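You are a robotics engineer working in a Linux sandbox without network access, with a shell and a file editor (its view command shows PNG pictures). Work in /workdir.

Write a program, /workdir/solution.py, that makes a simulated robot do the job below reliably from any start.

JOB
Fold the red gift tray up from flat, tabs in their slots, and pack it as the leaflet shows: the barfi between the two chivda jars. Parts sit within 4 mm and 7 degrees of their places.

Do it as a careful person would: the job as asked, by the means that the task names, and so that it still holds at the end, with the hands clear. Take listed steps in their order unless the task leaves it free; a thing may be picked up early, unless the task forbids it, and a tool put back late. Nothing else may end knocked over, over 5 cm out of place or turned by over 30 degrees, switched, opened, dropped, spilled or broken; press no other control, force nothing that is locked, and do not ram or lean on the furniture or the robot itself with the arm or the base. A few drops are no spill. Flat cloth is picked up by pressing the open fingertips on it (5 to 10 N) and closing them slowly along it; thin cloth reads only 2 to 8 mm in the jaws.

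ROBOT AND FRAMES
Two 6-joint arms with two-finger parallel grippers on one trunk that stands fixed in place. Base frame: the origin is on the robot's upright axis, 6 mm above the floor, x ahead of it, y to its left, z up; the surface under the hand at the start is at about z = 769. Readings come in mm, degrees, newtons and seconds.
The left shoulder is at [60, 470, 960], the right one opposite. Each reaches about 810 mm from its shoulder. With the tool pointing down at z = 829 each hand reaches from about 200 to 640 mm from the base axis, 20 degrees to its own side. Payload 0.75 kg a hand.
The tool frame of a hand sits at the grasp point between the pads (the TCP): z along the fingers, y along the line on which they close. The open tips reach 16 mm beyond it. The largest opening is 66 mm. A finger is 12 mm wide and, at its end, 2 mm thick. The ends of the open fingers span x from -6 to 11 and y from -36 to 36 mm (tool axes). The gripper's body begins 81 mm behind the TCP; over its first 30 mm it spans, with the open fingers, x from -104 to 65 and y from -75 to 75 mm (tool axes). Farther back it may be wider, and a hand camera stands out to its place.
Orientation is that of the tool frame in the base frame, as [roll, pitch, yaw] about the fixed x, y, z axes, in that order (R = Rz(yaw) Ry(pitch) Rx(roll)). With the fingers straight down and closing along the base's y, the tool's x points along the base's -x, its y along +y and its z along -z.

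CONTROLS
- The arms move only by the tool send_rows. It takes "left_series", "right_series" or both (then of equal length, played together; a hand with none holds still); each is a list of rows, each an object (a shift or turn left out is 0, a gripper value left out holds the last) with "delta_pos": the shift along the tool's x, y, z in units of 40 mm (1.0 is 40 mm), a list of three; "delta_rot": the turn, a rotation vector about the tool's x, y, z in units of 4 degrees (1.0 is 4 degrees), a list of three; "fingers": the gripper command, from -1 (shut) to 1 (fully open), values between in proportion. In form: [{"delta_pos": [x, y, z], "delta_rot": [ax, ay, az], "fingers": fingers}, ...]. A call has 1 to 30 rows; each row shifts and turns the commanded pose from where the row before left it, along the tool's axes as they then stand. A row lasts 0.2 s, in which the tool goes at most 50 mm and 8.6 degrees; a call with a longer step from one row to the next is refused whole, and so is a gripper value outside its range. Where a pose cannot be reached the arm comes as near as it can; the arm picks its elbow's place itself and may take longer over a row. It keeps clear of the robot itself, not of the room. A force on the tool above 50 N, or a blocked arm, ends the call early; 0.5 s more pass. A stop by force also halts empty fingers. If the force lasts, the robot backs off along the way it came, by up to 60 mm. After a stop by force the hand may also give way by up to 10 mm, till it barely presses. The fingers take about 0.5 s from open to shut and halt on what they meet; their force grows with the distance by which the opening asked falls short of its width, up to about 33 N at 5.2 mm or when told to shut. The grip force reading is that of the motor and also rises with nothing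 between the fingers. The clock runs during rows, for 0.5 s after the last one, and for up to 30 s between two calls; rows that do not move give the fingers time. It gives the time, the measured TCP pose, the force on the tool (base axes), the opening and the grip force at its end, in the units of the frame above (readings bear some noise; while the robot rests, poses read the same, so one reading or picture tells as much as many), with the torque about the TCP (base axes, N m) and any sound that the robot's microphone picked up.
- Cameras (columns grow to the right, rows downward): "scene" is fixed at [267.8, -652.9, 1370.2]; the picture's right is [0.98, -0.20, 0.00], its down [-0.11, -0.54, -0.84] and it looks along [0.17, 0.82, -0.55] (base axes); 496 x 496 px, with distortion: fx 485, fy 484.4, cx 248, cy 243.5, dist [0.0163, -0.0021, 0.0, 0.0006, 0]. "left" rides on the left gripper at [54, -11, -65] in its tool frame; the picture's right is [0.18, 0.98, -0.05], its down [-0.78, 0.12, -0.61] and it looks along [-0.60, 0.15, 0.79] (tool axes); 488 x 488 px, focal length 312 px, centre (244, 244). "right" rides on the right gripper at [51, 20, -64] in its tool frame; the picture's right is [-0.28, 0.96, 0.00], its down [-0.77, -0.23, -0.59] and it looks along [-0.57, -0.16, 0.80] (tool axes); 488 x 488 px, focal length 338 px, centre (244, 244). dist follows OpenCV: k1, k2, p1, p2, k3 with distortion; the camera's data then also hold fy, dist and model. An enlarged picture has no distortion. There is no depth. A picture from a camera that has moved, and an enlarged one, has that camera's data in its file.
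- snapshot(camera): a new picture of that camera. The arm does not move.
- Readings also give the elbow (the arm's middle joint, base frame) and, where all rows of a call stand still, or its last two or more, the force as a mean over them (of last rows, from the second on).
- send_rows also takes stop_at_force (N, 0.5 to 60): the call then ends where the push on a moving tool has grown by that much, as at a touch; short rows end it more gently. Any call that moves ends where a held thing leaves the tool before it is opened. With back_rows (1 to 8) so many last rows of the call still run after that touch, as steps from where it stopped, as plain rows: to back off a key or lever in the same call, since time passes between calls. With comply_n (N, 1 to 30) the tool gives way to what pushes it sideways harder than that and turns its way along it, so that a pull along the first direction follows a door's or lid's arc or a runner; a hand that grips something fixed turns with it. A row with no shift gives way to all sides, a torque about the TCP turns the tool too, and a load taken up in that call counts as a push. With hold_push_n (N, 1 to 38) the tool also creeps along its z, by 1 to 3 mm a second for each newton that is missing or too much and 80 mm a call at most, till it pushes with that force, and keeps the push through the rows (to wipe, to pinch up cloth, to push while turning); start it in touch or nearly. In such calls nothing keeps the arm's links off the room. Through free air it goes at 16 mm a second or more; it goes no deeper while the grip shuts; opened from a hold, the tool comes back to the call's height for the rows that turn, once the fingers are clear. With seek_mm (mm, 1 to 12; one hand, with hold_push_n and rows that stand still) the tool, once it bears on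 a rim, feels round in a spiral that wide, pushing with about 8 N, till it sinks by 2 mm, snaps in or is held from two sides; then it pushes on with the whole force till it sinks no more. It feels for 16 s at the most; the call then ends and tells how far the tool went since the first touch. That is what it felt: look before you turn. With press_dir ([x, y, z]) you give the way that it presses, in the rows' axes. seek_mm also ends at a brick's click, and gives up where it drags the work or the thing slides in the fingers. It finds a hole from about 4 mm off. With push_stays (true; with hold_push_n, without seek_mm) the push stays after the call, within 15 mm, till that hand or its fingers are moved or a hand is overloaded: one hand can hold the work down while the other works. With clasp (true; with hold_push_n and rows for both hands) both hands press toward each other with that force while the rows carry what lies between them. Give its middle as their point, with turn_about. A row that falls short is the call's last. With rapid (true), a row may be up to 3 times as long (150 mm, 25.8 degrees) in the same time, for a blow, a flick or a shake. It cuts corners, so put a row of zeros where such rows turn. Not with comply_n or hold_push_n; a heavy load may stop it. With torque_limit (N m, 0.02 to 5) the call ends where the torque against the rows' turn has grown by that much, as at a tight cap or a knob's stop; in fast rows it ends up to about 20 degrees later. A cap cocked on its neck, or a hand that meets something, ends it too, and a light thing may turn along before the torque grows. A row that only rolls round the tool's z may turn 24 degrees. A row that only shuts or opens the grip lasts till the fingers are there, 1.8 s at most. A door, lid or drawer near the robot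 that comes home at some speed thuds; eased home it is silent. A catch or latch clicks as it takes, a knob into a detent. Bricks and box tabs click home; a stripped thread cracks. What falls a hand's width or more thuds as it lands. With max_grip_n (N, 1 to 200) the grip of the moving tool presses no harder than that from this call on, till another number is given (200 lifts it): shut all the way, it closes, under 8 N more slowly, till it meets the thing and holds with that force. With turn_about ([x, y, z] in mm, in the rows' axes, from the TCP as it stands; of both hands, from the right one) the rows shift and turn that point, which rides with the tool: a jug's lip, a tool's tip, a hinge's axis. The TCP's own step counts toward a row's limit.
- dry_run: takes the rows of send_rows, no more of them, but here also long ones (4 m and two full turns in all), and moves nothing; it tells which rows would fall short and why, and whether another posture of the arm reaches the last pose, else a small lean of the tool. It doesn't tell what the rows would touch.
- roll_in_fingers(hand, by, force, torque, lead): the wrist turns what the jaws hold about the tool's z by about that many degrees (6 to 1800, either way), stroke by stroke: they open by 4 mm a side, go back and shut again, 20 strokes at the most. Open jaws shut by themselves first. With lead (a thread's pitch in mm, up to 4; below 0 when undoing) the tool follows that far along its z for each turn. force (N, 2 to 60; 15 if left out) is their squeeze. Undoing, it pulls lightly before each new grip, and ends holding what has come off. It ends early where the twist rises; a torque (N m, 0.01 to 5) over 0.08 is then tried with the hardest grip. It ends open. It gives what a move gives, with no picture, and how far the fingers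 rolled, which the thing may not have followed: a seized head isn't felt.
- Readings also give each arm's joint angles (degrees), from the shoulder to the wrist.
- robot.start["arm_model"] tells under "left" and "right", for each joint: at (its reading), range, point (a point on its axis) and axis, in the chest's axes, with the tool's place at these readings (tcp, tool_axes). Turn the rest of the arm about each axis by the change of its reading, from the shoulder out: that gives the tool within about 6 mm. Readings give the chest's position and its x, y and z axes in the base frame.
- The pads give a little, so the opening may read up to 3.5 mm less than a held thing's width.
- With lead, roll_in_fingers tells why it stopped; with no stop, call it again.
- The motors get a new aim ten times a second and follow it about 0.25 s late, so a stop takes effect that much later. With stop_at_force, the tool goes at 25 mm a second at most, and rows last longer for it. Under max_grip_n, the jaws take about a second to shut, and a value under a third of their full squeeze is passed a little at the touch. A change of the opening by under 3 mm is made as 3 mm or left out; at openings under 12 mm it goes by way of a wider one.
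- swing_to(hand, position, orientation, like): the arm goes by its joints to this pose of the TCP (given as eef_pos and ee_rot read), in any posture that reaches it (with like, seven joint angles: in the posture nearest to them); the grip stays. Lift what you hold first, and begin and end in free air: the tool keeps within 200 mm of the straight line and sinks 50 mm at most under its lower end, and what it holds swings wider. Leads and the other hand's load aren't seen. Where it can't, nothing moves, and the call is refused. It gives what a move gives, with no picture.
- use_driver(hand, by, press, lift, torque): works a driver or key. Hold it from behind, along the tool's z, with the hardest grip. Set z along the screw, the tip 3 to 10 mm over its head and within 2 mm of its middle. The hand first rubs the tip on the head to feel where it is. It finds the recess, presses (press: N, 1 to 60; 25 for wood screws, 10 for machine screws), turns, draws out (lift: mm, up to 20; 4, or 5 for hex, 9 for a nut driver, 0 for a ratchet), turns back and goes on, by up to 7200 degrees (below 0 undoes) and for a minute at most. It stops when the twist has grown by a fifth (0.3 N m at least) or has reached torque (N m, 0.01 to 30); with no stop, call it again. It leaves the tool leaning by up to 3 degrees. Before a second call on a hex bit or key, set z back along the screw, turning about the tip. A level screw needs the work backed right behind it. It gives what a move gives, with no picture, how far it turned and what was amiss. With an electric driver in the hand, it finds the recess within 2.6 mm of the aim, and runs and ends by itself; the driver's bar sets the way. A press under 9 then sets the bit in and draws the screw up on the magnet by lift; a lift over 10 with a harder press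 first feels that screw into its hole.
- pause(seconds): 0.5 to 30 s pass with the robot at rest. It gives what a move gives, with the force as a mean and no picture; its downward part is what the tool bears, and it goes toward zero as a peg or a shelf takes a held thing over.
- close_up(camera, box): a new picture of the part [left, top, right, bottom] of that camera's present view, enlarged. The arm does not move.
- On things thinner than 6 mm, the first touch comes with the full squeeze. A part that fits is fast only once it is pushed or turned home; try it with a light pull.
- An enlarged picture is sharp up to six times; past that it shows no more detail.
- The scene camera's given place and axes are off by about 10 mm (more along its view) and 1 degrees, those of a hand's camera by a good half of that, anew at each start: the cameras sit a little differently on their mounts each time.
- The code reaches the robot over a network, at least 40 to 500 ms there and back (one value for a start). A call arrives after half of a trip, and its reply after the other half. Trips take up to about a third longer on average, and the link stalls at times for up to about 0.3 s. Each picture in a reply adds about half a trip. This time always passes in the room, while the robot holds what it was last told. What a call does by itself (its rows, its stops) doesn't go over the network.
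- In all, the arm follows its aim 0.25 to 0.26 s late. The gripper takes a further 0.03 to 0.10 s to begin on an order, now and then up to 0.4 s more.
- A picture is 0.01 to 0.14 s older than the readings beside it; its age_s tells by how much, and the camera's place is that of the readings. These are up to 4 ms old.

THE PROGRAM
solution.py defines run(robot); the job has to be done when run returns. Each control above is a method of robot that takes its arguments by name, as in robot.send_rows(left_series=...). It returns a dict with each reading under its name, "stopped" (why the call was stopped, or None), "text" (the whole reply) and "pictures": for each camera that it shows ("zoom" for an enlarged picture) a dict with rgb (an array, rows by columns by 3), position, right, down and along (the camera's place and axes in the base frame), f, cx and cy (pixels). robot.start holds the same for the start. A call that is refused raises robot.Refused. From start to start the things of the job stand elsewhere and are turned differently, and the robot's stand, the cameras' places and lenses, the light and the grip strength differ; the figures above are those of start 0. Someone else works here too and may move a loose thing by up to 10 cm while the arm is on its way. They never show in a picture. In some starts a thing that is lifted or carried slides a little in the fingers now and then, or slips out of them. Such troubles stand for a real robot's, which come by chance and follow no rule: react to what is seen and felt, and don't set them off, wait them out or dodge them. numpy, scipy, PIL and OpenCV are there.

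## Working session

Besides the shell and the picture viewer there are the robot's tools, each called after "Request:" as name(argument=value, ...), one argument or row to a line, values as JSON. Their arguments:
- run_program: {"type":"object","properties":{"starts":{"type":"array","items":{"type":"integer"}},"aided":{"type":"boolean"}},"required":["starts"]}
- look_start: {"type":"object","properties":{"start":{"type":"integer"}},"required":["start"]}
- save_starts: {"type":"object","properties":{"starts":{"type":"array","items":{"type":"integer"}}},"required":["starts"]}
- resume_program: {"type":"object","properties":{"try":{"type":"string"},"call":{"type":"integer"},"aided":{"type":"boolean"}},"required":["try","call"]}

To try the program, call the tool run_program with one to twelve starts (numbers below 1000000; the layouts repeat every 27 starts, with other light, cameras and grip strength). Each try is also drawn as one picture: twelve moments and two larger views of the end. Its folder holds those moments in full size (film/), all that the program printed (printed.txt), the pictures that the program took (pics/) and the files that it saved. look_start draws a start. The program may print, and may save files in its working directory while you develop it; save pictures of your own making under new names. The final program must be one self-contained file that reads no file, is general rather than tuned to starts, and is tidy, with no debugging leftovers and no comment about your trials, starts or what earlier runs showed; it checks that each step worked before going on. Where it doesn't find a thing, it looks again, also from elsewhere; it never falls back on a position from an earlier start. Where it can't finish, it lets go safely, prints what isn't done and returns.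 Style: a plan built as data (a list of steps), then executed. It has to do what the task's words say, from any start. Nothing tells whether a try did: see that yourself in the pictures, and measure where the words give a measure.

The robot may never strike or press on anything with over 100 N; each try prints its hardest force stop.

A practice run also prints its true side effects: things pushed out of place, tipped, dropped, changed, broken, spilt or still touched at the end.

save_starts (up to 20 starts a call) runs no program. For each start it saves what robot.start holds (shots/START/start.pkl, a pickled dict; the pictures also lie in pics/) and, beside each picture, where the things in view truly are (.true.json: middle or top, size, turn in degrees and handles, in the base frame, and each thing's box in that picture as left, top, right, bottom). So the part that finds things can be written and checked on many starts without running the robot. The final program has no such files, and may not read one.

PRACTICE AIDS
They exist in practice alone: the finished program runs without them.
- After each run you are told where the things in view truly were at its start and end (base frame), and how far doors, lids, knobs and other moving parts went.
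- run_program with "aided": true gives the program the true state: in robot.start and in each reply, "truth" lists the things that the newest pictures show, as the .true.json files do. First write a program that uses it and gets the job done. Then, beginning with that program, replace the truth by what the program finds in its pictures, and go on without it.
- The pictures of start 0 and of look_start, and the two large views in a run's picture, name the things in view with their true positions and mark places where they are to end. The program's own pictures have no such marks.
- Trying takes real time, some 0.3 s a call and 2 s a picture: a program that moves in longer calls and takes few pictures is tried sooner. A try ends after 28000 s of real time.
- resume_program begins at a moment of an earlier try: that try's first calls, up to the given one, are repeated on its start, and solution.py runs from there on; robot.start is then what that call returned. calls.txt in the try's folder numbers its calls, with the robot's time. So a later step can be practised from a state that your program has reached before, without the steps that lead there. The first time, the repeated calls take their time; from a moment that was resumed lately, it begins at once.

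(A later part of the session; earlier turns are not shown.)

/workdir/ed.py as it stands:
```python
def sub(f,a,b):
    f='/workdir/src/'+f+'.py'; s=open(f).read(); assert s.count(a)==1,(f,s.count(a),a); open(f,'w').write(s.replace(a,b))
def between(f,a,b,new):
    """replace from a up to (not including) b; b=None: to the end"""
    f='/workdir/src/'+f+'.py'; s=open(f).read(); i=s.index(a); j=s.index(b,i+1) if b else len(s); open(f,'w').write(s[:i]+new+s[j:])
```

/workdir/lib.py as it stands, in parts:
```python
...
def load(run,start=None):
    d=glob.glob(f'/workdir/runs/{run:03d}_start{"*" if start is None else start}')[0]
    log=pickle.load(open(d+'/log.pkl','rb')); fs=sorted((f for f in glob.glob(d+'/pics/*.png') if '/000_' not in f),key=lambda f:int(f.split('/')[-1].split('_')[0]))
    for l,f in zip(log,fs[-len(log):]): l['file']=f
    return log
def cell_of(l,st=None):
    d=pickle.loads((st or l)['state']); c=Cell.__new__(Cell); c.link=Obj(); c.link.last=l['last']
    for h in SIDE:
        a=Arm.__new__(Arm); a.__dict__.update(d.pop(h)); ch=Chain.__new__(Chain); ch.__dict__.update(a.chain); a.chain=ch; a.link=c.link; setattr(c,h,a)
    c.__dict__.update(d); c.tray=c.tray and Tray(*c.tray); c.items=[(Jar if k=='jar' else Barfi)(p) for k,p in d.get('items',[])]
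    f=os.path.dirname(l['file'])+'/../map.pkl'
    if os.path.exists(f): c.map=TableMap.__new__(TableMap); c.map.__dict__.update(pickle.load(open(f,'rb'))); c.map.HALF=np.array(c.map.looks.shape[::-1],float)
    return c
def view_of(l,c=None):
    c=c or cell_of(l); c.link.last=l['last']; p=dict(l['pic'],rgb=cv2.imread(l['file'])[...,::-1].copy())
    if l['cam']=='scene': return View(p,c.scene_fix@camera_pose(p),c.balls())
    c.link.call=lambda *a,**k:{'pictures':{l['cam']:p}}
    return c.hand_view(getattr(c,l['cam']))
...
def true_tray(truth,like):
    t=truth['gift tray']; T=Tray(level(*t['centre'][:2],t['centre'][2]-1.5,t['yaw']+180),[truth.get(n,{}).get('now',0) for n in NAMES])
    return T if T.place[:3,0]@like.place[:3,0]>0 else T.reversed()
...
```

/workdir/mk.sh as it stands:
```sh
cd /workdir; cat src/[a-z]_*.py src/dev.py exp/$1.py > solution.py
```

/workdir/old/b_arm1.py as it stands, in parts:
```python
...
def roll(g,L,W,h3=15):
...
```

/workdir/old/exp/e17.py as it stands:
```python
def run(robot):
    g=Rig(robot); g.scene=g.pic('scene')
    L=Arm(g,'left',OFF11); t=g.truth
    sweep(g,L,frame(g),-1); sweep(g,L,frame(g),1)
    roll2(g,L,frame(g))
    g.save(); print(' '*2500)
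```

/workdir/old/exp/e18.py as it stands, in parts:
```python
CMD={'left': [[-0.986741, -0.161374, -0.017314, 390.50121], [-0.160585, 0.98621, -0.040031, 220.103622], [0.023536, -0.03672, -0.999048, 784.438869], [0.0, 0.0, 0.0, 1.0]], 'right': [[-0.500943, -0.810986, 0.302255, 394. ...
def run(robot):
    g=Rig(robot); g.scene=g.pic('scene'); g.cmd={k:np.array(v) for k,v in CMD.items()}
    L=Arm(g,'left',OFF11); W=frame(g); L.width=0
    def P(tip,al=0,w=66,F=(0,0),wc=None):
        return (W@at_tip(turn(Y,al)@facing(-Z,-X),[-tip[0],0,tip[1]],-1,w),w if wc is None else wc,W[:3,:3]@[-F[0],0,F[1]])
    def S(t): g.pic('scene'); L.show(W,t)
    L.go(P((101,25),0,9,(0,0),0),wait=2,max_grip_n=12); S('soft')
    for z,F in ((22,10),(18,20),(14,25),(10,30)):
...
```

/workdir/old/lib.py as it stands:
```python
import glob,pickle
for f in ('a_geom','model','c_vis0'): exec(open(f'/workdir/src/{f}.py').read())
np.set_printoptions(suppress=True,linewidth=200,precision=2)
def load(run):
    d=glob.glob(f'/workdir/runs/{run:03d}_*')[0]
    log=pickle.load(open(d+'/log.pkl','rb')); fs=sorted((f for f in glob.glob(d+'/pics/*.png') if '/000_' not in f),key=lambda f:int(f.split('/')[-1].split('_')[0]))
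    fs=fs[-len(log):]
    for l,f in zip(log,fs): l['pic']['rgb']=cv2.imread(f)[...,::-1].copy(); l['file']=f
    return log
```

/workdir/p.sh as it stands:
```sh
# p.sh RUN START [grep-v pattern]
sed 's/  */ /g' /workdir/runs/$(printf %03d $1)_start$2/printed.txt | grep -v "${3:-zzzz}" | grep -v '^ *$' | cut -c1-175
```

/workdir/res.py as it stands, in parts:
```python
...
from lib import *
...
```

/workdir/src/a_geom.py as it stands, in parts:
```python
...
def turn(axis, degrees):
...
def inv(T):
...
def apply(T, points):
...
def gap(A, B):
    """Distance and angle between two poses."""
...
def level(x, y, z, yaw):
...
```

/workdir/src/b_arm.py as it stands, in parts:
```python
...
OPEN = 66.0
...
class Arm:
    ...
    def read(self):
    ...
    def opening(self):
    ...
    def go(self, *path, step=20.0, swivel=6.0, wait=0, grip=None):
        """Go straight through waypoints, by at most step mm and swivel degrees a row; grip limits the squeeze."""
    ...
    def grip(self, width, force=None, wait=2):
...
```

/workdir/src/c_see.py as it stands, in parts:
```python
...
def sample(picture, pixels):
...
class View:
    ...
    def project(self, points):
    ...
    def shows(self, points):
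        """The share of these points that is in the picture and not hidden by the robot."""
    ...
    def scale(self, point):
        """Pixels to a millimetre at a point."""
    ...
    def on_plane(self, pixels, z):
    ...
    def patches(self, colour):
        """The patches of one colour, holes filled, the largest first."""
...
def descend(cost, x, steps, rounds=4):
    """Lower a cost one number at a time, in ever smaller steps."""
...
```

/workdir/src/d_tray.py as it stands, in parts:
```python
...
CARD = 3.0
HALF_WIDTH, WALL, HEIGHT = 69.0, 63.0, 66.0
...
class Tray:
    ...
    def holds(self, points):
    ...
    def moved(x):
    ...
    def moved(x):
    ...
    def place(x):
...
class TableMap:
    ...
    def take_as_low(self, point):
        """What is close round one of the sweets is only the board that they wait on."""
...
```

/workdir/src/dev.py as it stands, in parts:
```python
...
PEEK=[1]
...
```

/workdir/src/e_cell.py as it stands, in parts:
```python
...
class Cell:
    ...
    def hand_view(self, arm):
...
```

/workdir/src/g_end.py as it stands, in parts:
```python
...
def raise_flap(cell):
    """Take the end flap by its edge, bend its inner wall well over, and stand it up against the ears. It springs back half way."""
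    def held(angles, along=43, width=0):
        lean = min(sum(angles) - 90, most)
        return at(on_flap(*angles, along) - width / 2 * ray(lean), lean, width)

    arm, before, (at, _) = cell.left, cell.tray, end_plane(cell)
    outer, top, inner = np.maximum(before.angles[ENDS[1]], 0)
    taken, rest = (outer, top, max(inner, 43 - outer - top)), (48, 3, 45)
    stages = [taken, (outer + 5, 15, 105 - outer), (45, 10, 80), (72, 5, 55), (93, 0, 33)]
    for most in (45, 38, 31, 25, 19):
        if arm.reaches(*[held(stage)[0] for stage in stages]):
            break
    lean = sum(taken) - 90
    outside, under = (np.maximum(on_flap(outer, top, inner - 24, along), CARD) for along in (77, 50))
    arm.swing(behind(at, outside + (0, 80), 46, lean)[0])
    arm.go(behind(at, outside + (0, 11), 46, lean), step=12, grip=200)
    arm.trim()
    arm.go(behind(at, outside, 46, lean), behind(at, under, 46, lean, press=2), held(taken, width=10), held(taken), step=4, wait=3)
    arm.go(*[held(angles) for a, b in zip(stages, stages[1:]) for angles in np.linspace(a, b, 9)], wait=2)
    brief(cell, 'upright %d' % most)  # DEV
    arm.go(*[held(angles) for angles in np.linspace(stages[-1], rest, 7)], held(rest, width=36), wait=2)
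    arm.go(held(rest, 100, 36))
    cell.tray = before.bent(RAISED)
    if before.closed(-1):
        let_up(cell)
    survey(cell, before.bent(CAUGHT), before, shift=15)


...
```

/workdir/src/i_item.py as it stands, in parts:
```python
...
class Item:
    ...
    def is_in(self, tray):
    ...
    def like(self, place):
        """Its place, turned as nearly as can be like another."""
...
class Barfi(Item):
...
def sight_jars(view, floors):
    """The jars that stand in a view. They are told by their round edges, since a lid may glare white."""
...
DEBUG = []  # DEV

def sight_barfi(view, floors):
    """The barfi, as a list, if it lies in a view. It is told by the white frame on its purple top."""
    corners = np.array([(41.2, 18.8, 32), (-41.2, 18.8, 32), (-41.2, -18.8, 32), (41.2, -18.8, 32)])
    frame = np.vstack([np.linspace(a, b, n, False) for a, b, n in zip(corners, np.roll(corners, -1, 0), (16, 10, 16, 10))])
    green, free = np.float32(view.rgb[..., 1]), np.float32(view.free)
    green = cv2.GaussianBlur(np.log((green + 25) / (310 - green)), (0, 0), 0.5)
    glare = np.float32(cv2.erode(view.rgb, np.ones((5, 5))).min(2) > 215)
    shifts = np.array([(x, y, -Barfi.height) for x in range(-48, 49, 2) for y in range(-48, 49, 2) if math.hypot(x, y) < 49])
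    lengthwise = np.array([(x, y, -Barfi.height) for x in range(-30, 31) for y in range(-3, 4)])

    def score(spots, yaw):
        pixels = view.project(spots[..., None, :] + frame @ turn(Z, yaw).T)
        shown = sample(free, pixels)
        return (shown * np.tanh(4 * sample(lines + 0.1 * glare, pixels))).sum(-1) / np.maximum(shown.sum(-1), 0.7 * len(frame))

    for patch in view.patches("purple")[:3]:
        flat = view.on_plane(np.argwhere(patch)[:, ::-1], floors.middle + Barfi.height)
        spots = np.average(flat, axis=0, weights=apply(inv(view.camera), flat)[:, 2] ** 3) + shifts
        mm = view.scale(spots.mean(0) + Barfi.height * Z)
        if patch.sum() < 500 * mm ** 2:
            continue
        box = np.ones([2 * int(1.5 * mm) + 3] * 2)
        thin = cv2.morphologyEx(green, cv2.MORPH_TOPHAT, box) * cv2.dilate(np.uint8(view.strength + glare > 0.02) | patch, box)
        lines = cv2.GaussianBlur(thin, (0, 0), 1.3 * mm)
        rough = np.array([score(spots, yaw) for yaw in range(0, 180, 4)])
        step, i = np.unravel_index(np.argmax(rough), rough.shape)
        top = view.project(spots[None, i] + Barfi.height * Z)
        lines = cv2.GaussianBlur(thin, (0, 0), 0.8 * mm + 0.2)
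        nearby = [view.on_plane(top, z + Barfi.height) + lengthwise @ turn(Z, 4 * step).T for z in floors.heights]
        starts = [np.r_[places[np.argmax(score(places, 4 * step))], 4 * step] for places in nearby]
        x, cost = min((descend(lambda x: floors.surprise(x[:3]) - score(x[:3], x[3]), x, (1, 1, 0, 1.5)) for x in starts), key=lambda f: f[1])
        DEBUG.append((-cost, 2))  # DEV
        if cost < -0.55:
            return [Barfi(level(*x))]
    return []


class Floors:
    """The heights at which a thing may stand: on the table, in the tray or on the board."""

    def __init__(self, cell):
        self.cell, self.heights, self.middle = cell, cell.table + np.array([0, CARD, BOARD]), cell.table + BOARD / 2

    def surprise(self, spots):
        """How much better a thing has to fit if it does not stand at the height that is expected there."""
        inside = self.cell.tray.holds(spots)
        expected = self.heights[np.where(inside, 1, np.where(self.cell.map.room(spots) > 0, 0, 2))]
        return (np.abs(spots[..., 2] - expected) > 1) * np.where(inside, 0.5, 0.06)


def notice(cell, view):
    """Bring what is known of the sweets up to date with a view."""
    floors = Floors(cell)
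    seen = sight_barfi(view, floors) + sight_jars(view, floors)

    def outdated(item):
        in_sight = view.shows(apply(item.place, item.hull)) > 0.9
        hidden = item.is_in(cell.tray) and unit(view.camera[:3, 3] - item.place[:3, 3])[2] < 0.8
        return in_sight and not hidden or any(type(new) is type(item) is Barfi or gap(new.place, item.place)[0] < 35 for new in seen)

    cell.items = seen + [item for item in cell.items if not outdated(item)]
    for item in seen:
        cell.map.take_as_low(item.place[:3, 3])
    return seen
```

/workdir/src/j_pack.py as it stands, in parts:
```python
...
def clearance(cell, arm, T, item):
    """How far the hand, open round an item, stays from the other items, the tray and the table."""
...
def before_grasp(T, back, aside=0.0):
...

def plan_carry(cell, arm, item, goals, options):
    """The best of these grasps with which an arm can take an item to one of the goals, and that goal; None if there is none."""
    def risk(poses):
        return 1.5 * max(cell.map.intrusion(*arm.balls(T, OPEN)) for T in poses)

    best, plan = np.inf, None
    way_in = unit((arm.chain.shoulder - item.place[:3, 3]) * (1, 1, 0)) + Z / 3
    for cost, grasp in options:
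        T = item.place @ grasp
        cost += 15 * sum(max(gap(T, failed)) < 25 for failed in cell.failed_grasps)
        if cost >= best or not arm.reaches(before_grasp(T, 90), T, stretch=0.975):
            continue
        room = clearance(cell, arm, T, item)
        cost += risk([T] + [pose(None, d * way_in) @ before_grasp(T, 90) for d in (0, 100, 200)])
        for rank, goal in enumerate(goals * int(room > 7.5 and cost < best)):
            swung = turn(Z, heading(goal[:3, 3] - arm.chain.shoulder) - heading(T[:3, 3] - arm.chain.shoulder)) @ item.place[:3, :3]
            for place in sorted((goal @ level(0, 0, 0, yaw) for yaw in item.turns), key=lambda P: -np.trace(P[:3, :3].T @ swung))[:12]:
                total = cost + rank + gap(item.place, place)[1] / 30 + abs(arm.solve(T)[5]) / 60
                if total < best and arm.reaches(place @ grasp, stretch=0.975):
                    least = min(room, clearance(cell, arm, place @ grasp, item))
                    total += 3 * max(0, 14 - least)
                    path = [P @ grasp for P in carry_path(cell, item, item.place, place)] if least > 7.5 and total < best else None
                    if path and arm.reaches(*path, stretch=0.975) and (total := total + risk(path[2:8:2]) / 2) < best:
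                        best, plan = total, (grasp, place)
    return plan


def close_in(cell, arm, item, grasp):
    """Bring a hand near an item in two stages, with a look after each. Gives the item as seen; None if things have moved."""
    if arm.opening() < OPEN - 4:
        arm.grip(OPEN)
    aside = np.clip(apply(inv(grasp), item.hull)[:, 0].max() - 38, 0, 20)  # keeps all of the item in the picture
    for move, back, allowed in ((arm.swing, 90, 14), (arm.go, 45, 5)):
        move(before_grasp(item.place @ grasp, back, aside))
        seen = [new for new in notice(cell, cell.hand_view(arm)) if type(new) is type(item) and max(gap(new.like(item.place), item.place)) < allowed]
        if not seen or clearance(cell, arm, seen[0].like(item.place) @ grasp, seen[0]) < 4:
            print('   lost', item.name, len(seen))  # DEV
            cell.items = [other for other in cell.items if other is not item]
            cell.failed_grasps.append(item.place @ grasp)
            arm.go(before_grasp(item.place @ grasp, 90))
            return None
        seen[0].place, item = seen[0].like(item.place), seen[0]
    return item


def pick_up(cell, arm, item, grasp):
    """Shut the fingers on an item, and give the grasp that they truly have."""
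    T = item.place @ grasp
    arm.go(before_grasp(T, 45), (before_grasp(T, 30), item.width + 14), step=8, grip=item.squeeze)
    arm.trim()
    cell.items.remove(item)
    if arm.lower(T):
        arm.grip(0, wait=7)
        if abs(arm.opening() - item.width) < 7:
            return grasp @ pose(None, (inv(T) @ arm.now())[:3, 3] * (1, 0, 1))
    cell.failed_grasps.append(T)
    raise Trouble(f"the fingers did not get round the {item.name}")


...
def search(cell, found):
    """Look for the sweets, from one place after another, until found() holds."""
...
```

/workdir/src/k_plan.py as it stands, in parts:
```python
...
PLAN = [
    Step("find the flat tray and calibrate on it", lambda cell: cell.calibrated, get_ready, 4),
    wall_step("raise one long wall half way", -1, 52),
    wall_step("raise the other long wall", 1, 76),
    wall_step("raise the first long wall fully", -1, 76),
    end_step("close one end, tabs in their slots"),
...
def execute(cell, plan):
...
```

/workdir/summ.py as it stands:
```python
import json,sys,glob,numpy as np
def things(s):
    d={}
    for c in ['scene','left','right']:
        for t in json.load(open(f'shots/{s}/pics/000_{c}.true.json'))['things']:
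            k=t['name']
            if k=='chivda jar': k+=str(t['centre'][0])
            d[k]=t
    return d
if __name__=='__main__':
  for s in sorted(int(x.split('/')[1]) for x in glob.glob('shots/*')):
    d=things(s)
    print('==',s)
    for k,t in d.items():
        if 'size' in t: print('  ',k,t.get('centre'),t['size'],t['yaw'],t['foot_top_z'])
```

```bash
cd /workdir && python3 s.py 99
```

```text
== start36 seats / 95 95 / 95 95 #568 t944 seen 
   Not done: put the barfi in the middle; put a jar o 
== start48 seats / 93 95 / 95 95 #561 t1096 seen b in 0.1 0.2 y90.6 (e 0.1 0.2) | j in -61.1 -1.1 (e -0.0 -0.1) | j in 60.2 -0.3 (e -0.2 0.1) 
   The tray is folded and packed. 
== start49 seats / 92 95 / 95 95 #618 t1037 seen b in -0.3 0.3 y90.7 (e -0.3 0.3) | j in 61.1 -0.2 (e -0.1 0.7) | j in -59.6 -0.5 (e -0.1 -0.5) 
   close the other end: the left hand was stopped: (left hand): the force on the tool passed its limit at 63 N (t x1 #352
   close the other end: the left hand was stopped: (left hand): the force on the tool passed its limit at 59 N (t x1 #370
   The tray is folded and packed. 
== start52 seats / 94 95 / 95 95 #652 t1154 seen b in -0.7 -0.8 y90.4 (e 0.3 -0.5) | j in 62.0 0.6 (e 0.3 -0.5) | j in -59.2 -0.2 (e 0.6 0.3) 
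   The tray is folded and packed. 
== start53 seats / 92 95 / 95 95 #545 t974 seen b in 1.1 -0.3 y91.1 (e 0.2 0.2) | j in 61.5 0.6 (e -0.2 0.6) | j in -61.1 -0.1 (e -0.3 0.3) 
   The tray is folded and packed. 
== start54 seats / / 91 95 / 95 95 #583 t1036 seen b in -1.4 0.4 y90.4 (e -0.0 -0.1) | j in 60.4 0.3 (e -0.8 -0.6) | j in -61.9 -0.3 (e -0.1 -0.3) 
   close one end: the left hand was stopped: (left hand): the arm was blocked (hand on something outside); the co x1 #246
   The tray is folded and packed. 
```

```bash
cd /workdir; sh p.sh 99 36 'set_down\|settle\|let_go\|^ at\|^>' | sed -n '/ seen /,$p' | head -14; echo; sh p.sh 99 49 | grep -B5 -A3 'Trouble' | cut -c1-160 | head -24; echo;  sh p.sh 99 54 | grep -B5 -A3 'Trouble' | cut -c1-160 | head -12
```

```text
#495 t841 seen b 575 -121 10 y94.5 (e 0.5 1.5) | j 402 -160 10 (e 0.1 0.4) | j 496 -150 10 (e -1.1 0.3) || 83b 77j 77j
#498 t845 seen || 43b 51- 48- 53- 46- 38- 33-
 lost barfi 0
#501 t849 seen b 575 -121 10 y94.5 (e 0.5 1.5) | j 402 -160 10 (e 0.1 0.4) | j 496 -151 10 (e -1.5 0.1) || 83b 78j 78j
#503 t852 seen || 46b 46- 52- 46- 41- 51- 39- 34- 39- 40- 38-
 lost barfi 0
#506 t856 seen b 575 -121 10 y94.5 (e 0.5 1.5) | j 402 -160 10 (e 0.1 0.4) | j 496 -151 10 (e -1.5 0.1) || 83b 77j 78j
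#508 t859 seen || 48b 51- 49- 47- 48- 44- 43- 44- 43- 40- 36- 37- 45- 42-
 lost barfi 0
#511 t863 seen b 575 -121 10 y94.5 (e 0.5 1.5) | j 402 -160 10 (e 0.1 0.4) | j 496 -151 10 (e -1.5 0.1) || 82b 78j 78j
#513 t866 seen || 44b 48- 46- 43- 46- 47- 49-
 lost barfi 0
#516 t870 seen b 575 -121 10 y94.5 (e 0.5 1.5) | j 402 -160 10 (e 0.1 0.4) | j 496 -151 10 (e -1.5 0.1) || 83b 77j 78j
#518 t873 seen || 43b 46- 43- 47- 38- 37- 34- 40- 35- 38-

#339 t603 look at 435 112 104 | 90 90 78 -6 90 90 0 0 21 90 90 90 | ex 99 2 96 2 || err 0.8 0.0 0.0 0.0 | 90 90 72 -6 90 90 0 0 23 90 94 86
> fold an ear in
#349 t625 look at 434 112 104 | 91 90 77 78 90 90 0 0 21 90 90 90 | ex 99 2 98 4 || err 0.0 0.7 0.0 0.7 | 90 90 72 74 90 90 0 0 23 90 94 86
> stand the end flap up
 STOPPED stopped in row 11 (left hand): the force on the tool passed its limit at 63 N (the readings are from after the stop); the commanded pose is now the mea
Trouble while trying to close the other end, tabs in their slots: the left hand was stopped: stopped in row 11 (left hand): the force on the tool passed its lim
 at #352 [('stand_flap', 1335), ('raise_flap', 1318), ('go', 363)]
 #353 l let_go tips 213.0 -0.1 50.0 / 256.2 1.1 2.7 err -5.4 -0.0 6.5 F 5 13 18 w 64.0 0.1
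 #355 r let_go tips -78.9 -25.7 67.6 / -86.4 39.7 66.0 err -0.2 -0.5 0.5 F 8 -17 -3 w 65.9 0.0
#361 t646 look at 432 110 103 | 91 90 73 74 90 90 0 0 19 90 90 90 | ex 99 2 99 2 99 2 99 2 99 2 75 14 61 30 || err 0.3 0.4 0.0 0.5 | 90 90 72 74 90 90 0 0 23 90
> hold the tray down
 glance 0.99 0.02 0.1 0.0
> stand the end flap up
 STOPPED stopped in row 11 (left hand): the force on the tool passed its limit at 59 N (the readings are from after the stop); the commanded pose is now the mea
Trouble while trying to close the other end, tabs in their slots: the left hand was stopped: stopped in row 11 (left hand): the force on the tool passed its lim
 at #370 [('stand_flap', 1335), ('raise_flap', 1318), ('go', 363)]
 #371 l let_go tips 210.8 -3.0 50.0 / 253.7 -2.0 2.6 err -5.4 -0.1 6.8 F 4 10 20 w 64.0 0.0
 #373 r let_go tips -94.5 -30.5 72.4 / -95.7 35.3 70.6 err -0.3 -0.1 -0.1 F 2 -6 -3 w 65.9 0.0

> close one end, tabs in their slots
#230 curled | 94 13 82 ( 77 74 110 104 ) | tips 57.4 -1.8 65.1 / 108.1 -1.6 45.7 F 11 10 10 w 54.3 0.1 tray 0 1 0
#241 doubled | 90 57 122 ( 83 83 90 90 ) | tips 100.0 -0.4 19.6 / 108.7 -0.5 18.8 F 5 5 5 w 8.7 27.6 tray 0 1 0
#244 climbed | 90 59 121 ( 83 83 90 90 ) | tips 92.7 -3.6 38.8 / 107.4 -48.2 81.8 F -22 -12 -3 w 63.6 11.3 tray -2 0 8
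 STOPPED stopped in row 7 (left hand): the arm was blocked (hand on something outside); the commanded pose is now the measured one
Trouble while trying to close one end, tabs in their slots: the left hand was stopped: stopped in row 7 (left hand): the arm was blocked (hand on something outs
 at #246 [('roll_end', 1436), ('seat', 1410), ('go', 363)]
 #247 l let_go tips 91.1 -13.7 47.0 / 103.2 -61.2 90.2 err -3.6 -3.2 2.0 F 1 3 -1 w 65.4 0.1
 #249 r let_go tips -114.6 -27.8 10.3 / -115.3 38.2 10.1 err 2.1 -0.7 2.6 F -7 6 -1 w 66.0 0.0
```

```bash
cd /workdir && python3 v5.py 99 36 495 498 503; sh p.sh 99 36 | grep '^left\|^right\| cal '; sh p.sh 95 36 | grep '^left\|^right\| cal '; sh p.sh 92 36 | grep '^left\|^right\| cal '; sh p.sh 90 36 | grep '^left\|^right\| cal '
```

```text
495 [('barfi', '575 -121'), ('jar', '402 -160'), ('jar', '496 -150')] ['0.83', '0.78', '0.78']
498 [] ['0.44', '0.52', '0.49', '0.53', '0.46', '0.39', '0.34']
503 [] ['0.47', '0.47', '0.53', '0.46', '0.42', '0.52', '0.39', '0.35', '0.39', '0.41', '0.39']
left 0.0 0.1 -0.2 2.7 -2.9 3.5 -1.2 3.5 7.7 -0.0 -0.2 -0.3 -0.0 0.0 -0.0 11.4 8
right -1.0 -0.1 -0.1 3.1 0.8 0.1 -0.1 -3.1 -1.1 0.6 0.3 0.2 9.9 -7.9 0.0 3.0 3
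#46 t53 cal at 544 248 89 | 0 0 0 0 0 0 0 0 0 0 0 0 | ex 0 || err 0.0 0.0 0.0 0.0 | 0 0 0 0 0 0 0 0 0 0 0 0
left 0.0 0.1 -0.1 2.7 -3.0 3.5 -1.2 3.0 8.3 -0.1 -0.2 -0.3 -0.0 0.0 -0.0 9.6 8
right -0.7 -0.1 -0.1 2.8 0.9 0.5 -0.0 -3.4 -0.3 0.5 0.4 0.4 11.3 -9.5 0.1 3.1 3
#36 t42 cal at 544 248 89 | 0 0 0 0 0 0 0 0 0 0 0 0 | ex 0 || err 0.0 0.0 0.0 -0.0 | 0 0 0 0 0 0 0 0 0 0 0 0
left 0.0 0.1 -0.2 2.7 -3.0 3.6 -1.3 3.0 8.4 -0.1 -0.3 -0.3 -0.0 0.0 -0.0 9.6 8
right -0.8 -0.1 -0.1 3.0 0.8 0.3 -0.1 -3.5 0.3 0.6 0.3 0.3 10.7 -9.6 0.2 3.1 3
#36 t43 cal at 544 248 89 | 0 0 0 0 0 0 0 0 0 0 0 0 | ex 0 || err 0.0 0.0 0.0 -0.0 | 0 0 0 0 0 0 0 0 0 0 0 0
```

View /workdir/pics/m1.png

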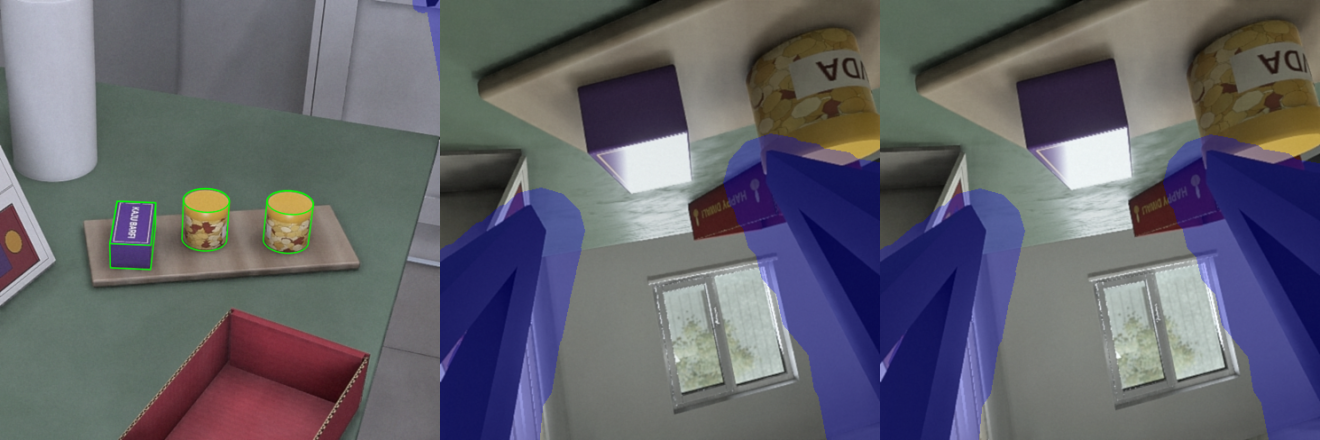

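```bash
cd /workdir && for f in runs/09[0-9]_*/printed.txt; do sed 's/  */ /g' $f | grep ' look at\|stand the end' | grep -B1 'stand the end' | grep 'look at' | awk -F'|' '{split($2,a," "); split($6,b," "); if (b[9]!="" && b[9]<40) printf "%d/%d ", a[7]+a[8]+a[9], b[7]+b[8]+b[9]}'; done | tr ' ' '\n' | sort -n | tr '\n' ' '; cat > /tmp/e.py <<'E'
import sys; sys.path.insert(0,'/workdir')
from ed import *
between('i_item','def sight_barfi(','class Floors','''def sight_barfi(view, floors):
    """The barfi, as a list, if it lies in a view. It is told by the white frame on its purple top or, where that glares, by its rim."""
    corners = np.array([(1, 1, 1), (-1, 1, 1), (-1, -1, 1), (1, -1, 1)])
    outline = np.vstack([np.linspace(a, b, n, False) for a, b, n in zip(corners, np.roll(corners, -1, 0), (16, 10, 16, 10))])
    green, free = np.float32(view.rgb[..., 1]), np.float32(view.free)
    green = cv2.GaussianBlur(np.log((green + 25) / (310 - green)), (0, 0), 0.5)
    glare = cv2.dilate(np.uint8(cv2.erode(view.rgb, np.ones((5, 5))).min(2) > 185), np.ones((11, 11)))
    shifts = np.array([(x, y, -Barfi.height) for x in range(-60, 61, 2) for y in range(-60, 61, 2) if math.hypot(x, y) < 61])
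    lengthwise = np.array([(x, y, -Barfi.height) for x in range(-30, 31) for y in range(-3, 4)])

    def score(spots, yaw):
        frame, rim = (view.project(spots[..., None, :] + outline * half @ turn(Z, yaw).T) for half in ((41.2, 18.8, 32), Barfi.hull[-1]))
        shown, evidence = sample(free, frame), np.maximum(sample(marks[0], frame), sample(marks[1], rim))
        return (shown * np.tanh(4 * evidence)).sum(-1) / np.maximum(shown.sum(-1), 0.7 * len(outline))

    for patch in view.patches("purple")[:3]:
        flat = view.on_plane(np.argwhere(patch)[:, ::-1], floors.middle + Barfi.height)
        spots = np.average(flat, axis=0, weights=apply(inv(view.camera), flat)[:, 2] ** 3) + shifts
        mm = view.scale(spots.mean(0) + Barfi.height * Z)
        if patch.sum() < 400 * mm ** 2:
            continue
        box = np.ones([2 * int(1.5 * mm) + 3] * 2)
        plain = cv2.morphologyEx(green, cv2.MORPH_OPEN, box)
        lines = (green - plain) * cv2.dilate(np.uint8(view.strength > 0.02) | glare | patch, box)
        steps = np.maximum(0, np.hypot(*np.gradient(plain)) * mm - 0.1) * glare / 2
        marks = [cv2.GaussianBlur(mark, (0, 0), 1.3 * mm) for mark in (lines, steps)]
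        rough = np.array([score(spots, yaw) for yaw in range(0, 180, 4)])
        step, i = np.unravel_index(np.argmax(rough), rough.shape)
        top = view.project(spots[None, i] + Barfi.height * Z)
        marks = [cv2.GaussianBlur(mark, (0, 0), 0.8 * mm + 0.2) for mark in (lines, steps)]
        nearby = [view.on_plane(top, z + Barfi.height) + lengthwise @ turn(Z, 4 * step).T for z in floors.heights]
        starts = [np.r_[places[np.argmax(score(places, 4 * step))], 4 * step] for places in nearby]
        x, cost = min((descend(lambda x: floors.surprise(x[:3]) - score(x[:3], x[3]), x, (1, 1, 0, 1.5)) for x in starts), key=lambda f: f[1])
        DEBUG.append((-cost, 2))  # DEV
        if cost < -0.55:
            return [Barfi(level(*x))]
    return []


''')
E
python3 /tmp/e.py; cat > t27.py <<'E'
from lib import *
import lib
for run,s in eval(sys.argv[1]):
    out=[]; P=open(glob.glob(f'runs/{run:03d}_start{s}')[0]+'/printed.txt').read(); ts=[]
    for l in load(run,s):
        m=re.search(r'#%d t\d+ seen.*\|\| ?(\d+)b'%l['n'],P)
        if not m or len(out)>11: continue
        c=cell_of(l); DEBUG.clear(); v=view_of(l,c); t0=time.time(); b=sight_barfi(v,Floors(c)); ts.append(time.time()-t0); k=int(100*max([d[0] for d in DEBUG],default=0))
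        e=''
        if b and 'barfi pack' in l['truth']:
            T=true_tray(l['truth'],c.tray); d=np.linalg.norm((inv(c.tray.place)@b[0].place)[:2,3]-apply(inv(T.place),l['truth']['barfi pack']['centre'])[:2]); e='(%.0f)'%d if d>2.5 else ''
        out.append(('%s>%d'%(m[1],k) if abs(k-int(m[1]))>2 else str(k))+e)
    print(s,*out,'%.1fs'%max(ts))
E
python3 t27.py "[(99,36),(96,42),(96,43),(96,44),(96,46),(92,36),(92,38),(92,39),(90,28),(90,35),(90,32),(98,45),(98,47),(99,52),(99,53)]"; python3 v5.py 99 36 498 503 508
```

```text
11/12 11/12 12/12 12/12 12/12 13/12 13/15 14/12 14/12 14/12 15/12 15/12 15/12 15/12 15/12 15/12 15/13 16/12 16/12 16/12 16/12 16/13 16/13 16/17 17/12 17/12 17/12 17/12 17/13 17/16 17/16 17/29 17/30 17/30 18/12 18/12 18/17 18/26 18/31 18/35 19/21 19/23 19/25 19/26 19/28 19/32 20/13 20/21 20/21 20/23 20/24 20/30 21/23 21/24 21/24 22/19 22/24 23/24 26/35 36 83 43>36 83 46>34 83 48>35 82 44>34 83 43>34 83 43>34 1.4s
42 88 97 96 76>82 83(4) 86(3) 93(4) 54>59 86 0 64>72 75 1.3s
43 77(3) 99 84>99 80(3) 87(3) 72(3) 95(3) 80>96(3) 99(3) 97(3) 79>95(3) 98(3) 1.5s
44 63 84>88(3) 95 97 92 84 98 97 86 86 85 1.4s
46 82(5) 98(4) 94(4) 98(4) 98(4) 60>72 99 98 60>70 64>73 7>17 60>71 1.6s
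36 83 86(6) 41>83(6) 83 88(7) 41>84(6) 83 88(7) 43>85(6) 83 88>93(6) 85>89(6) 1.5s
38 90 97 90>97 92 93 74>80 69(3) 73>80 70(3) 70>79 1.6s
39 83(4) 87>90(4) 91(4) 88 92 62>66 69>76 64>70 1.5s
28 83(3) 97(3) 96(3) 24>64(308) 85 55>92(4) 78(3) 99 99 99(9) 98(9) 91(8) 1.5s
35 67(5) 86(9) 94(9) 98 97 91 9>23 10>28 91 78 3.4s
32 63 99 99 87>90 89 71>78 98 97 72>79 71>77 73>79 1.2s
45 66(4) 98(4) 95(4) 0 64(3) 91 97 99 98 71>77 26>36 19>34 1.4s
47 89 88 97 97 80(3) 97(3) 97 94 78>81 6 11>32 78>82 2.6s
52 87 98 98 10>14 7>20 90 97 97 96 69>73 68(9) 55>58(63) 2.6s
53 74 97(3) 94(3) 98 97 92 86 85 1.3s
498 [] ['0.37', '0.52', '0.49', '0.53', '0.46', '0.39', '0.34']
503 [] ['0.35', '0.47', '0.53', '0.46', '0.42', '0.52', '0.39', '0.35', '0.39', '0.41', '0.39']
508 [] ['0.35', '0.52', '0.49', '0.48', '0.49', '0.44', '0.43', '0.44', '0.43', '0.40', '0.36', '0.38', '0.45', '0.42']
```

View /workdir/pics/m1.png

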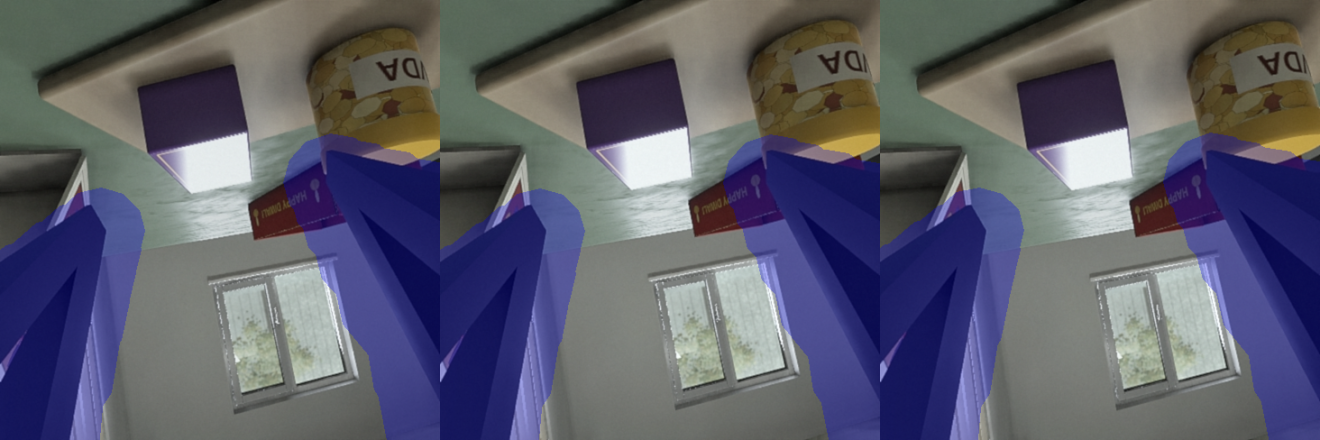

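```bash
cd /workdir && cat > /tmp/e.py <<'E'
import sys; sys.path.insert(0,'/workdir')
from ed import *
between('i_item','''    shifts = np.array([(x, y, -Barfi.height)''','class Floors','''    shifts = np.array([(x, y, 0) for x in range(-72, 73, 3) for y in range(-72, 73, 3) if math.hypot(x, y) < 73])
    lengthwise = np.array([(x, y, 0) for x in range(-30, 31) for y in range(-3, 4)])

    def score(marks, spots, yaw):
        frame, rim = (view.project(spots[..., None, :] + outline * half @ turn(Z, yaw).T) for half in ((41.2, 18.8, 32), Barfi.hull[-1]))
        shown, evidence = sample(free, frame), np.maximum(sample(marks[0], frame), sample(marks[1], rim))
        return (shown * np.tanh(4 * evidence)).sum(-1) / np.maximum(shown.sum(-1), 0.7 * len(outline))

    def under(patch, z):
        top = view.on_plane(np.argwhere(patch)[:, ::-1], z + Barfi.height)
        return np.average(top, axis=0, weights=apply(inv(view.camera), top)[:, 2] ** 3) - Barfi.height * Z

    def best(spots):
        rough = np.array([score(blurred, spots, yaw) for yaw in range(0, 180, 4)])
        step, i = np.unravel_index(np.argmax(rough), rough.shape)
        spots = spots[i] + lengthwise @ turn(Z, 4 * step).T
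        start = np.r_[spots[np.argmax(score(sharp, spots, 4 * step))], 4 * step]
        return descend(lambda x: floors.surprise(x[:3]) - score(sharp, x[:3], x[3]), start, (1, 1, 0, 1.5))

    for patch in view.patches("purple")[:3]:
        mm = view.scale(under(patch, floors.middle) + Barfi.height * Z)
        if patch.sum() < 500 * mm ** 2:
            continue
        box = np.ones([2 * int(1.5 * mm) + 3] * 2)
        plain = cv2.morphologyEx(green, cv2.MORPH_OPEN, box)
        lines = (green - plain) * cv2.dilate(np.uint8(view.strength > 0.02) | glare | patch, box)
        steps = np.maximum(0, np.hypot(*np.gradient(plain)) * mm - 0.1) * cv2.dilate(glare, np.ones((11, 11))) / 2
        blurred, sharp = ([cv2.GaussianBlur(mark, (0, 0), width) for mark in (lines, steps)] for width in (1.5 * mm, 0.8 * mm + 0.2))
        x, cost = min((best(under(patch, z) + shifts) for z in floors.heights), key=lambda found: found[1])
        DEBUG.append((-cost, 2))  # DEV
        if cost < -0.55:
            return [Barfi(level(*x))]
    return []


''')
sub('i_item',"glare = cv2.dilate(np.uint8(cv2.erode(view.rgb, np.ones((5, 5))).min(2) > 185), np.ones((11, 11)))","glare = np.uint8(cv2.erode(view.rgb, np.ones((5, 5))).min(2) > 195)")
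E
python3 /tmp/e.py; sed -i "s/e='(%.0f)'%d if d>2.5 else ''/e='(%.0f@%d)'%(d,l['n']) if d>7 else ''/" t27.py
python3 t27.py "[(99,36),(96,42),(96,43),(96,44),(96,46),(92,36),(92,38),(92,39),(90,28),(90,35),(90,32),(98,45),(98,47),(99,52),(99,53)]"
```

```text
36 83 43>63(10@498) 83 46>67(9@503) 83 48>66(10@508) 82 44>62(10@513) 83 43>63(10@518) 83 43>63(10@523) 2.6s
42 88 97 96 76>82 83 86 93 54>59 86 2 64>72 75 2.9s
43 77 99 84>99 80 86 72 95 80>96 99 96 79>95 98 2.7s
44 63 84>88 95 97 92 84 98 97 86 86 85 2.7s
46 82 98 94 98 98 60>70 99 98 60>69 64>73 9 60>70 2.7s
36 83 86 41>83 83 88 41>83 83 88 43>85 83 88>93 85>89 2.6s
38 90 97 90>97 92 93 74>80 69 73>80 70 70>79 2.5s
39 83 87>90 91 88 92 62>66 69>76 64>70 2.5s
28 83 97 96 24>45 85 55>92 78 99 99 99(9@446) 98(9@448) 91(8@468) 2.4s
35 67 85(9@385) 94(9@387) 98 97 91 9>25 10>31 91 78 5.9s
32 63 99 99 87>90 89 71>78 98 97 72>79 71>77 73>80 2.6s
45 66 98 95 0 64 91 97 99 98 71>76 26>37 19>33 2.5s
47 89 88 97 97 80 97 97 94 78>81 6 11>29 78>81 4.3s
52 87 98 98 10>14 7>10 90 97 97 96 69>73 70(9@585) 55>58(63@587) 2.7s
53 74 97 94 98 97 92 86 85 2.5s
```

```bash
cd /workdir && python3 v5.py 99 36 498; cp pics/m1.png /tmp/a.png; python3 v5.py 99 52 585 587; python3 -c "
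import cv2,numpy as np; cv2.imwrite('pics/m1.png',np.hstack([cv2.imread('/tmp/a.png'),cv2.imread('pics/m1.png')]))"; sh p.sh 99 52 'set_down\|settle\|let_go\|^ at\| look at' | sed -n '/#585/,$p' | head -16
```

```text
498 [('barfi', '581 -114')] ['0.64', '0.52', '0.49', '0.53', '0.46', '0.39', '0.34']
585 [('barfi', '365 116'), ('jar', '513 122')] ['0.70', '0.91']
587 [('barfi', '359 56'), ('jar', '512 123')] ['0.59', '0.89']
#585 t1052 seen b in -0.6 -9.1 y92.0 (e 0.3 -8.8) | j 513 122 0 (e -1.3 -1.2) || 68b 91j
#587 t1054 seen b in -37.5 0.8 y89.5 (e -36.5 1.1) | j 512 123 0 (e -0.8 -0.2) || 55b 88j
#606 t1082 seen b in -0.8 -1.0 y90.2 (e 0.2 -0.7) | j in 62.0 0.4 (e 0.3 -0.7) || 74b 95j
> put a jar on the other side
#612 t1091 seen j 372 -205 10 (e 1.2 -0.6) || 9b 86j
#614 t1093 seen j 372 -205 10 (e 1.1 -0.2) || 6b 86j
> put a jar on the other side
#629 t1117 seen b in -1.8 -1.7 y88.3 (e -0.9 -1.3) | j 283 -46 0 (e 0.4 0.7) || 55b 84j
#631 t1119 seen j 281 -46 0 (e -0.8 1.9) || 35b 16b 63j
#652 t1154 seen b in -0.7 -0.8 y90.4 (e 0.3 -0.5) | j in 62.0 0.6 (e 0.3 -0.5) | j in -59.2 -0.2 (e 0.6 0.3) || 73b 95j 95j
The tray is folded and packed.
```

View /workdir/pics/m1.png

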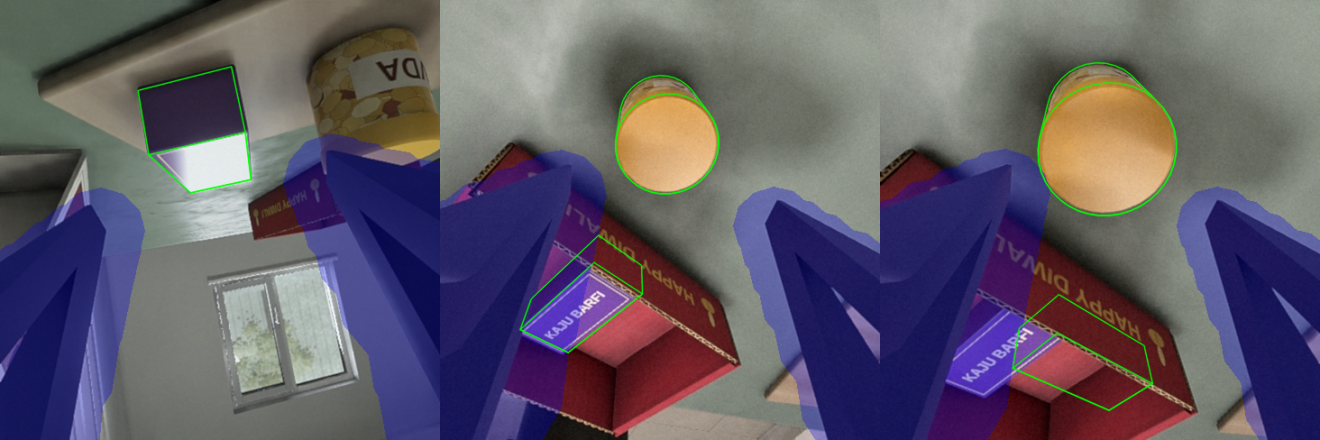

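```bash
cd /workdir && cat > /tmp/e.py <<'E'
import sys; sys.path.insert(0,'/workdir')
from ed import *
between('i_item','def notice(cell, view):',None,'''def notice(cell, view):
    """Bring what is known of the sweets up to date with a view, and give those that it shows."""
    def behind_wall(item):
        top = apply(item.place, item.hull[item.hull[:, 2] > 0])
        return item.is_in(cell.tray) and not cell.tray.holds(view.on_plane(view.project(top), cell.table + HEIGHT)).all()

    def outdated(item):
        in_sight = view.shows(apply(item.place, item.hull)) > 0.9 and not behind_wall(item)
        return in_sight or any(type(new) is type(item) is Barfi or gap(new.place, item.place)[0] < 35 for new in seen)

    floors = Floors(cell)
    seen = [item for item in sight_barfi(view, floors) + sight_jars(view, floors) if not behind_wall(item)]
    cell.items = seen + [item for item in cell.items if not outdated(item)]
    for item in seen:
        cell.map.take_as_low(item.place[:3, 3])
    return seen
''')
sub('g_end',"inner - 24, along), CARD)","inner - 24, along), 5.5)")
sub('j_pack',"cost += 15 * sum(max(gap(T, failed)) < 25 for failed in cell.failed_grasps)","cost += 20 * failures(cell, T)")
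sub('j_pack','def plan_carry(','''def failures(cell, T):
    return sum(max(gap(T, failed)) < 25 for failed in cell.failed_grasps)


def plan_carry(''')
between('j_pack','def close_in(','def pick_up(','''def close_in(cell, arm, item, grasp):
    """Bring a hand near an item in two stages, with a look after each. Gives the item as seen; None if things have moved.

    Where such looks keep failing though other views keep showing the item there, the last of those views is trusted."""
    if arm.opening() < OPEN - 4:
        arm.grip(OPEN)
    aside = np.clip(apply(inv(grasp), item.hull)[:, 0].max() - 38, 0, 20)  # keeps all of the item in the picture
    for move, back, allowed in ((arm.swing, 90, 16), (arm.go, 45, 7)):
        T = item.place @ grasp
        move(before_grasp(T, back, aside))
        known = cell.items
        seen = [new for new in notice(cell, cell.hand_view(arm)) if type(new) is type(item) and max(gap(new.like(item.place), item.place)) < allowed]
        if seen and clearance(cell, arm, seen[0].like(item.place) @ grasp, seen[0]) > 4:
            seen[0].place, item = seen[0].like(item.place), seen[0]
        elif not seen and failures(cell, T) >= 3:
            cell.items = known
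        else:
            print('   lost', item.name, len(seen))  # DEV
            cell.items = [other for other in cell.items if other is not item]
            cell.failed_grasps.append(T)
            arm.go(before_grasp(T, 90))
            return None
    return item


''')
E
python3 /tmp/e.py; python3 res.py 99 36 495 e19 2>&1 | tail -1; cat exp/e17.py exp/e18.py
```

```text
099_start36 495 78762
def trial(c):
    VERB[0]=1; PEEK[0]=0
    _c=Link.call
    def cc(s,control,**k):
        r=_c(s,control,**k)
        if any('out of reach' in key for key in r): print({a:b for a,b in r.items() if 'reach' in a}); print('cmd',F1(c.right.chain.solve(c.right.sent,c.right.joints())),'now',F1(c.right.joints()),I(apply(c.right.sent,HAND[:,:3])[:,::2].ravel()))
        return r
    Link.call=cc
    hold_down(c)
def trial(c):
    VERB[0]=1; PEEK[0]=0
    search(c,lambda:any(type(i) is Barfi for i in c.items))
    print(np.round(c.right.lag,2).tolist())
    pack(c,HOMES[0])
```

```bash
cd /workdir && cat > exp/e19.py <<'E'
def trial(c):
    VERB[0]=0; PEEK[0]=0
    execute(c,PLAN[-4:])
E
python3 res.py 99 36 495 e19
```

```text
099_start36 495 78762
```

Request:
resume_program(
  try="099_start36",
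  call=495,
  aided=true,
)

```text
start 36: the program ran to its end; ended at 1414 s after 345 calls; force stops 3, the hardest at 58 N; side effects: none; picture: runs/100_start36/film.png
truly, at the start (base frame, mm): gift tray middle [536.0, 257.0, 791.0], turned -90.0 degrees; barfi pack middle [571.0, -112.0, 816.0], turned 95.0 degrees; chivda jar middle [398.0, -152.0, 826.0], turned 54.0 degrees; chivda jar middle [492.0, -140.0, 826.0], turned -45.0 degrees; snack board middle [476.0, -141.0, 795.0], turned -74.0 degrees; gift tray right front ear middle [436.0, 122.0, 791.0], turned to 0.0 degrees (shut 90.0, open 0.0); gift tray front wall middle [435.0, 258.0, 791.0], turned to 0.0 degrees (shut 90.0, open 0.0); gift tray right outer wall middle [535.0, 117.0, 791.0], turned to 0.0 degrees (shut 90.0, open 0.0); gift tray right wall top middle [535.0, 83.0, 791.0], turned to 0.0 degrees (shut 90.0, open 0.0); gift tray right inner wall middle [535.0, 48.0, 791.0], turned to 0.0 degrees (shut 90.0, open 0.0); gift tray left front ear middle [437.0, 394.0, 791.0], turned to 0.0 degrees (shut 90.0, open 0.0); gift tray right back ear middle [635.0, 121.0, 791.0], turned to 0.0 degrees (shut 90.0, open 0.0); gift tray back wall middle [636.0, 257.0, 791.0], turned to 0.0 degrees (shut 90.0, open 0.0); gift tray left outer wall middle [536.0, 397.0, 791.0], turned to 0.0 degrees (shut 90.0, open 0.0); kitchen roll middle [710.0, -314.0, 905.0], turned -81.0 degrees; gift tray left wall top middle [536.0, 432.0, 791.0], turned to 0.0 degrees (shut 90.0, open 0.0)
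truly, at the end (base frame, mm): gift tray middle [365.0, 92.0, 791.0], turned -117.0 degrees; barfi pack middle [418.0, 189.0, 809.0], turned -21.0 degrees; chivda jar middle [399.0, -188.0, 826.0], turned 49.0 degrees; chivda jar middle [494.0, -183.0, 826.0], turned -49.0 degrees; gift tray left front ear middle [338.0, 258.0, 791.0], turned to 0.0 degrees (shut 90.0, open 0.0); gift tray front wall middle [275.0, 137.0, 791.0], turned to 0.3 degrees (shut 90.0, open 0.0); gift tray left inner wall middle [455.0, 269.0, 815.0], turned to 30.3 degrees (shut 90.0, open 0.0); gift tray left outer wall middle [428.0, 216.0, 791.0], turned to -0.0 degrees (shut 90.0, open 0.0); gift tray left wall top middle [444.0, 247.0, 792.0], turned to 15.4 degrees (shut 90.0, open 0.0); gift tray right front ear middle [215.0, 15.0, 792.0], turned to 0.8 degrees (shut 90.0, open 0.0); snack board middle [478.0, -184.0, 795.0], turned -78.0 degrees; gift tray right inner wall middle [270.0, -95.0, 791.0], turned to 0.2 degrees (shut 90.0, open 0.0); gift tray left back ear middle [499.0, 176.0, 819.0], turned to 0.9 degrees (shut 90.0, open 0.0); gift tray back wall middle [438.0, 55.0, 820.0], turned to 66.5 degrees (shut 90.0, open 0.0); gift tray right back ear middle [375.0, -66.0, 819.0], turned to 0.5 degrees (shut 90.0, open 0.0); gift tray right wall top middle [286.0, -64.0, 791.0], turned to 0.2 degrees (shut 90.0, open 0.0)
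truly, parts that move: gift tray right front ear turns from 90 (shut) to 0 (open) degrees: 0 at the start, -0.1 to 1.9 on the way, 0.8 at the end; gift tray front wall turns from 90 (shut) to 0 (open) degrees: 0 at the start, -3.5 to 0.3 on the way, 0.3 at the end; gift tray right outer wall turns from 90 (shut) to 0 (open) degrees: 0 at the start, -0.1 to 2 on the way, 0 at the end; gift tray right wall top turns from 90 (shut) to 0 (open) degrees: 0 at the start, -0.1 to 10.9 on the way, 0.2 at the end; gift tray right inner wall turns from 90 (shut) to 0 (open) degrees: 0 at the start, -0.1 to 0.2 on the way, 0.2 at the end; gift tray left front ear turns from 90 (shut) to 0 (open) degrees: 0 at the start, -0.7 to 3.8 on the way, 0 at the end; gift tray right back ear turns from 90 (shut) to 0 (open) degrees: 0 at the start, -11.1 to 0.8 on the way, 0.5 at the end; gift tray back wall turns from 90 (shut) to 0 (open) degrees: 0 at the start, 0 to 142 on the way, 66.5 at the end
```

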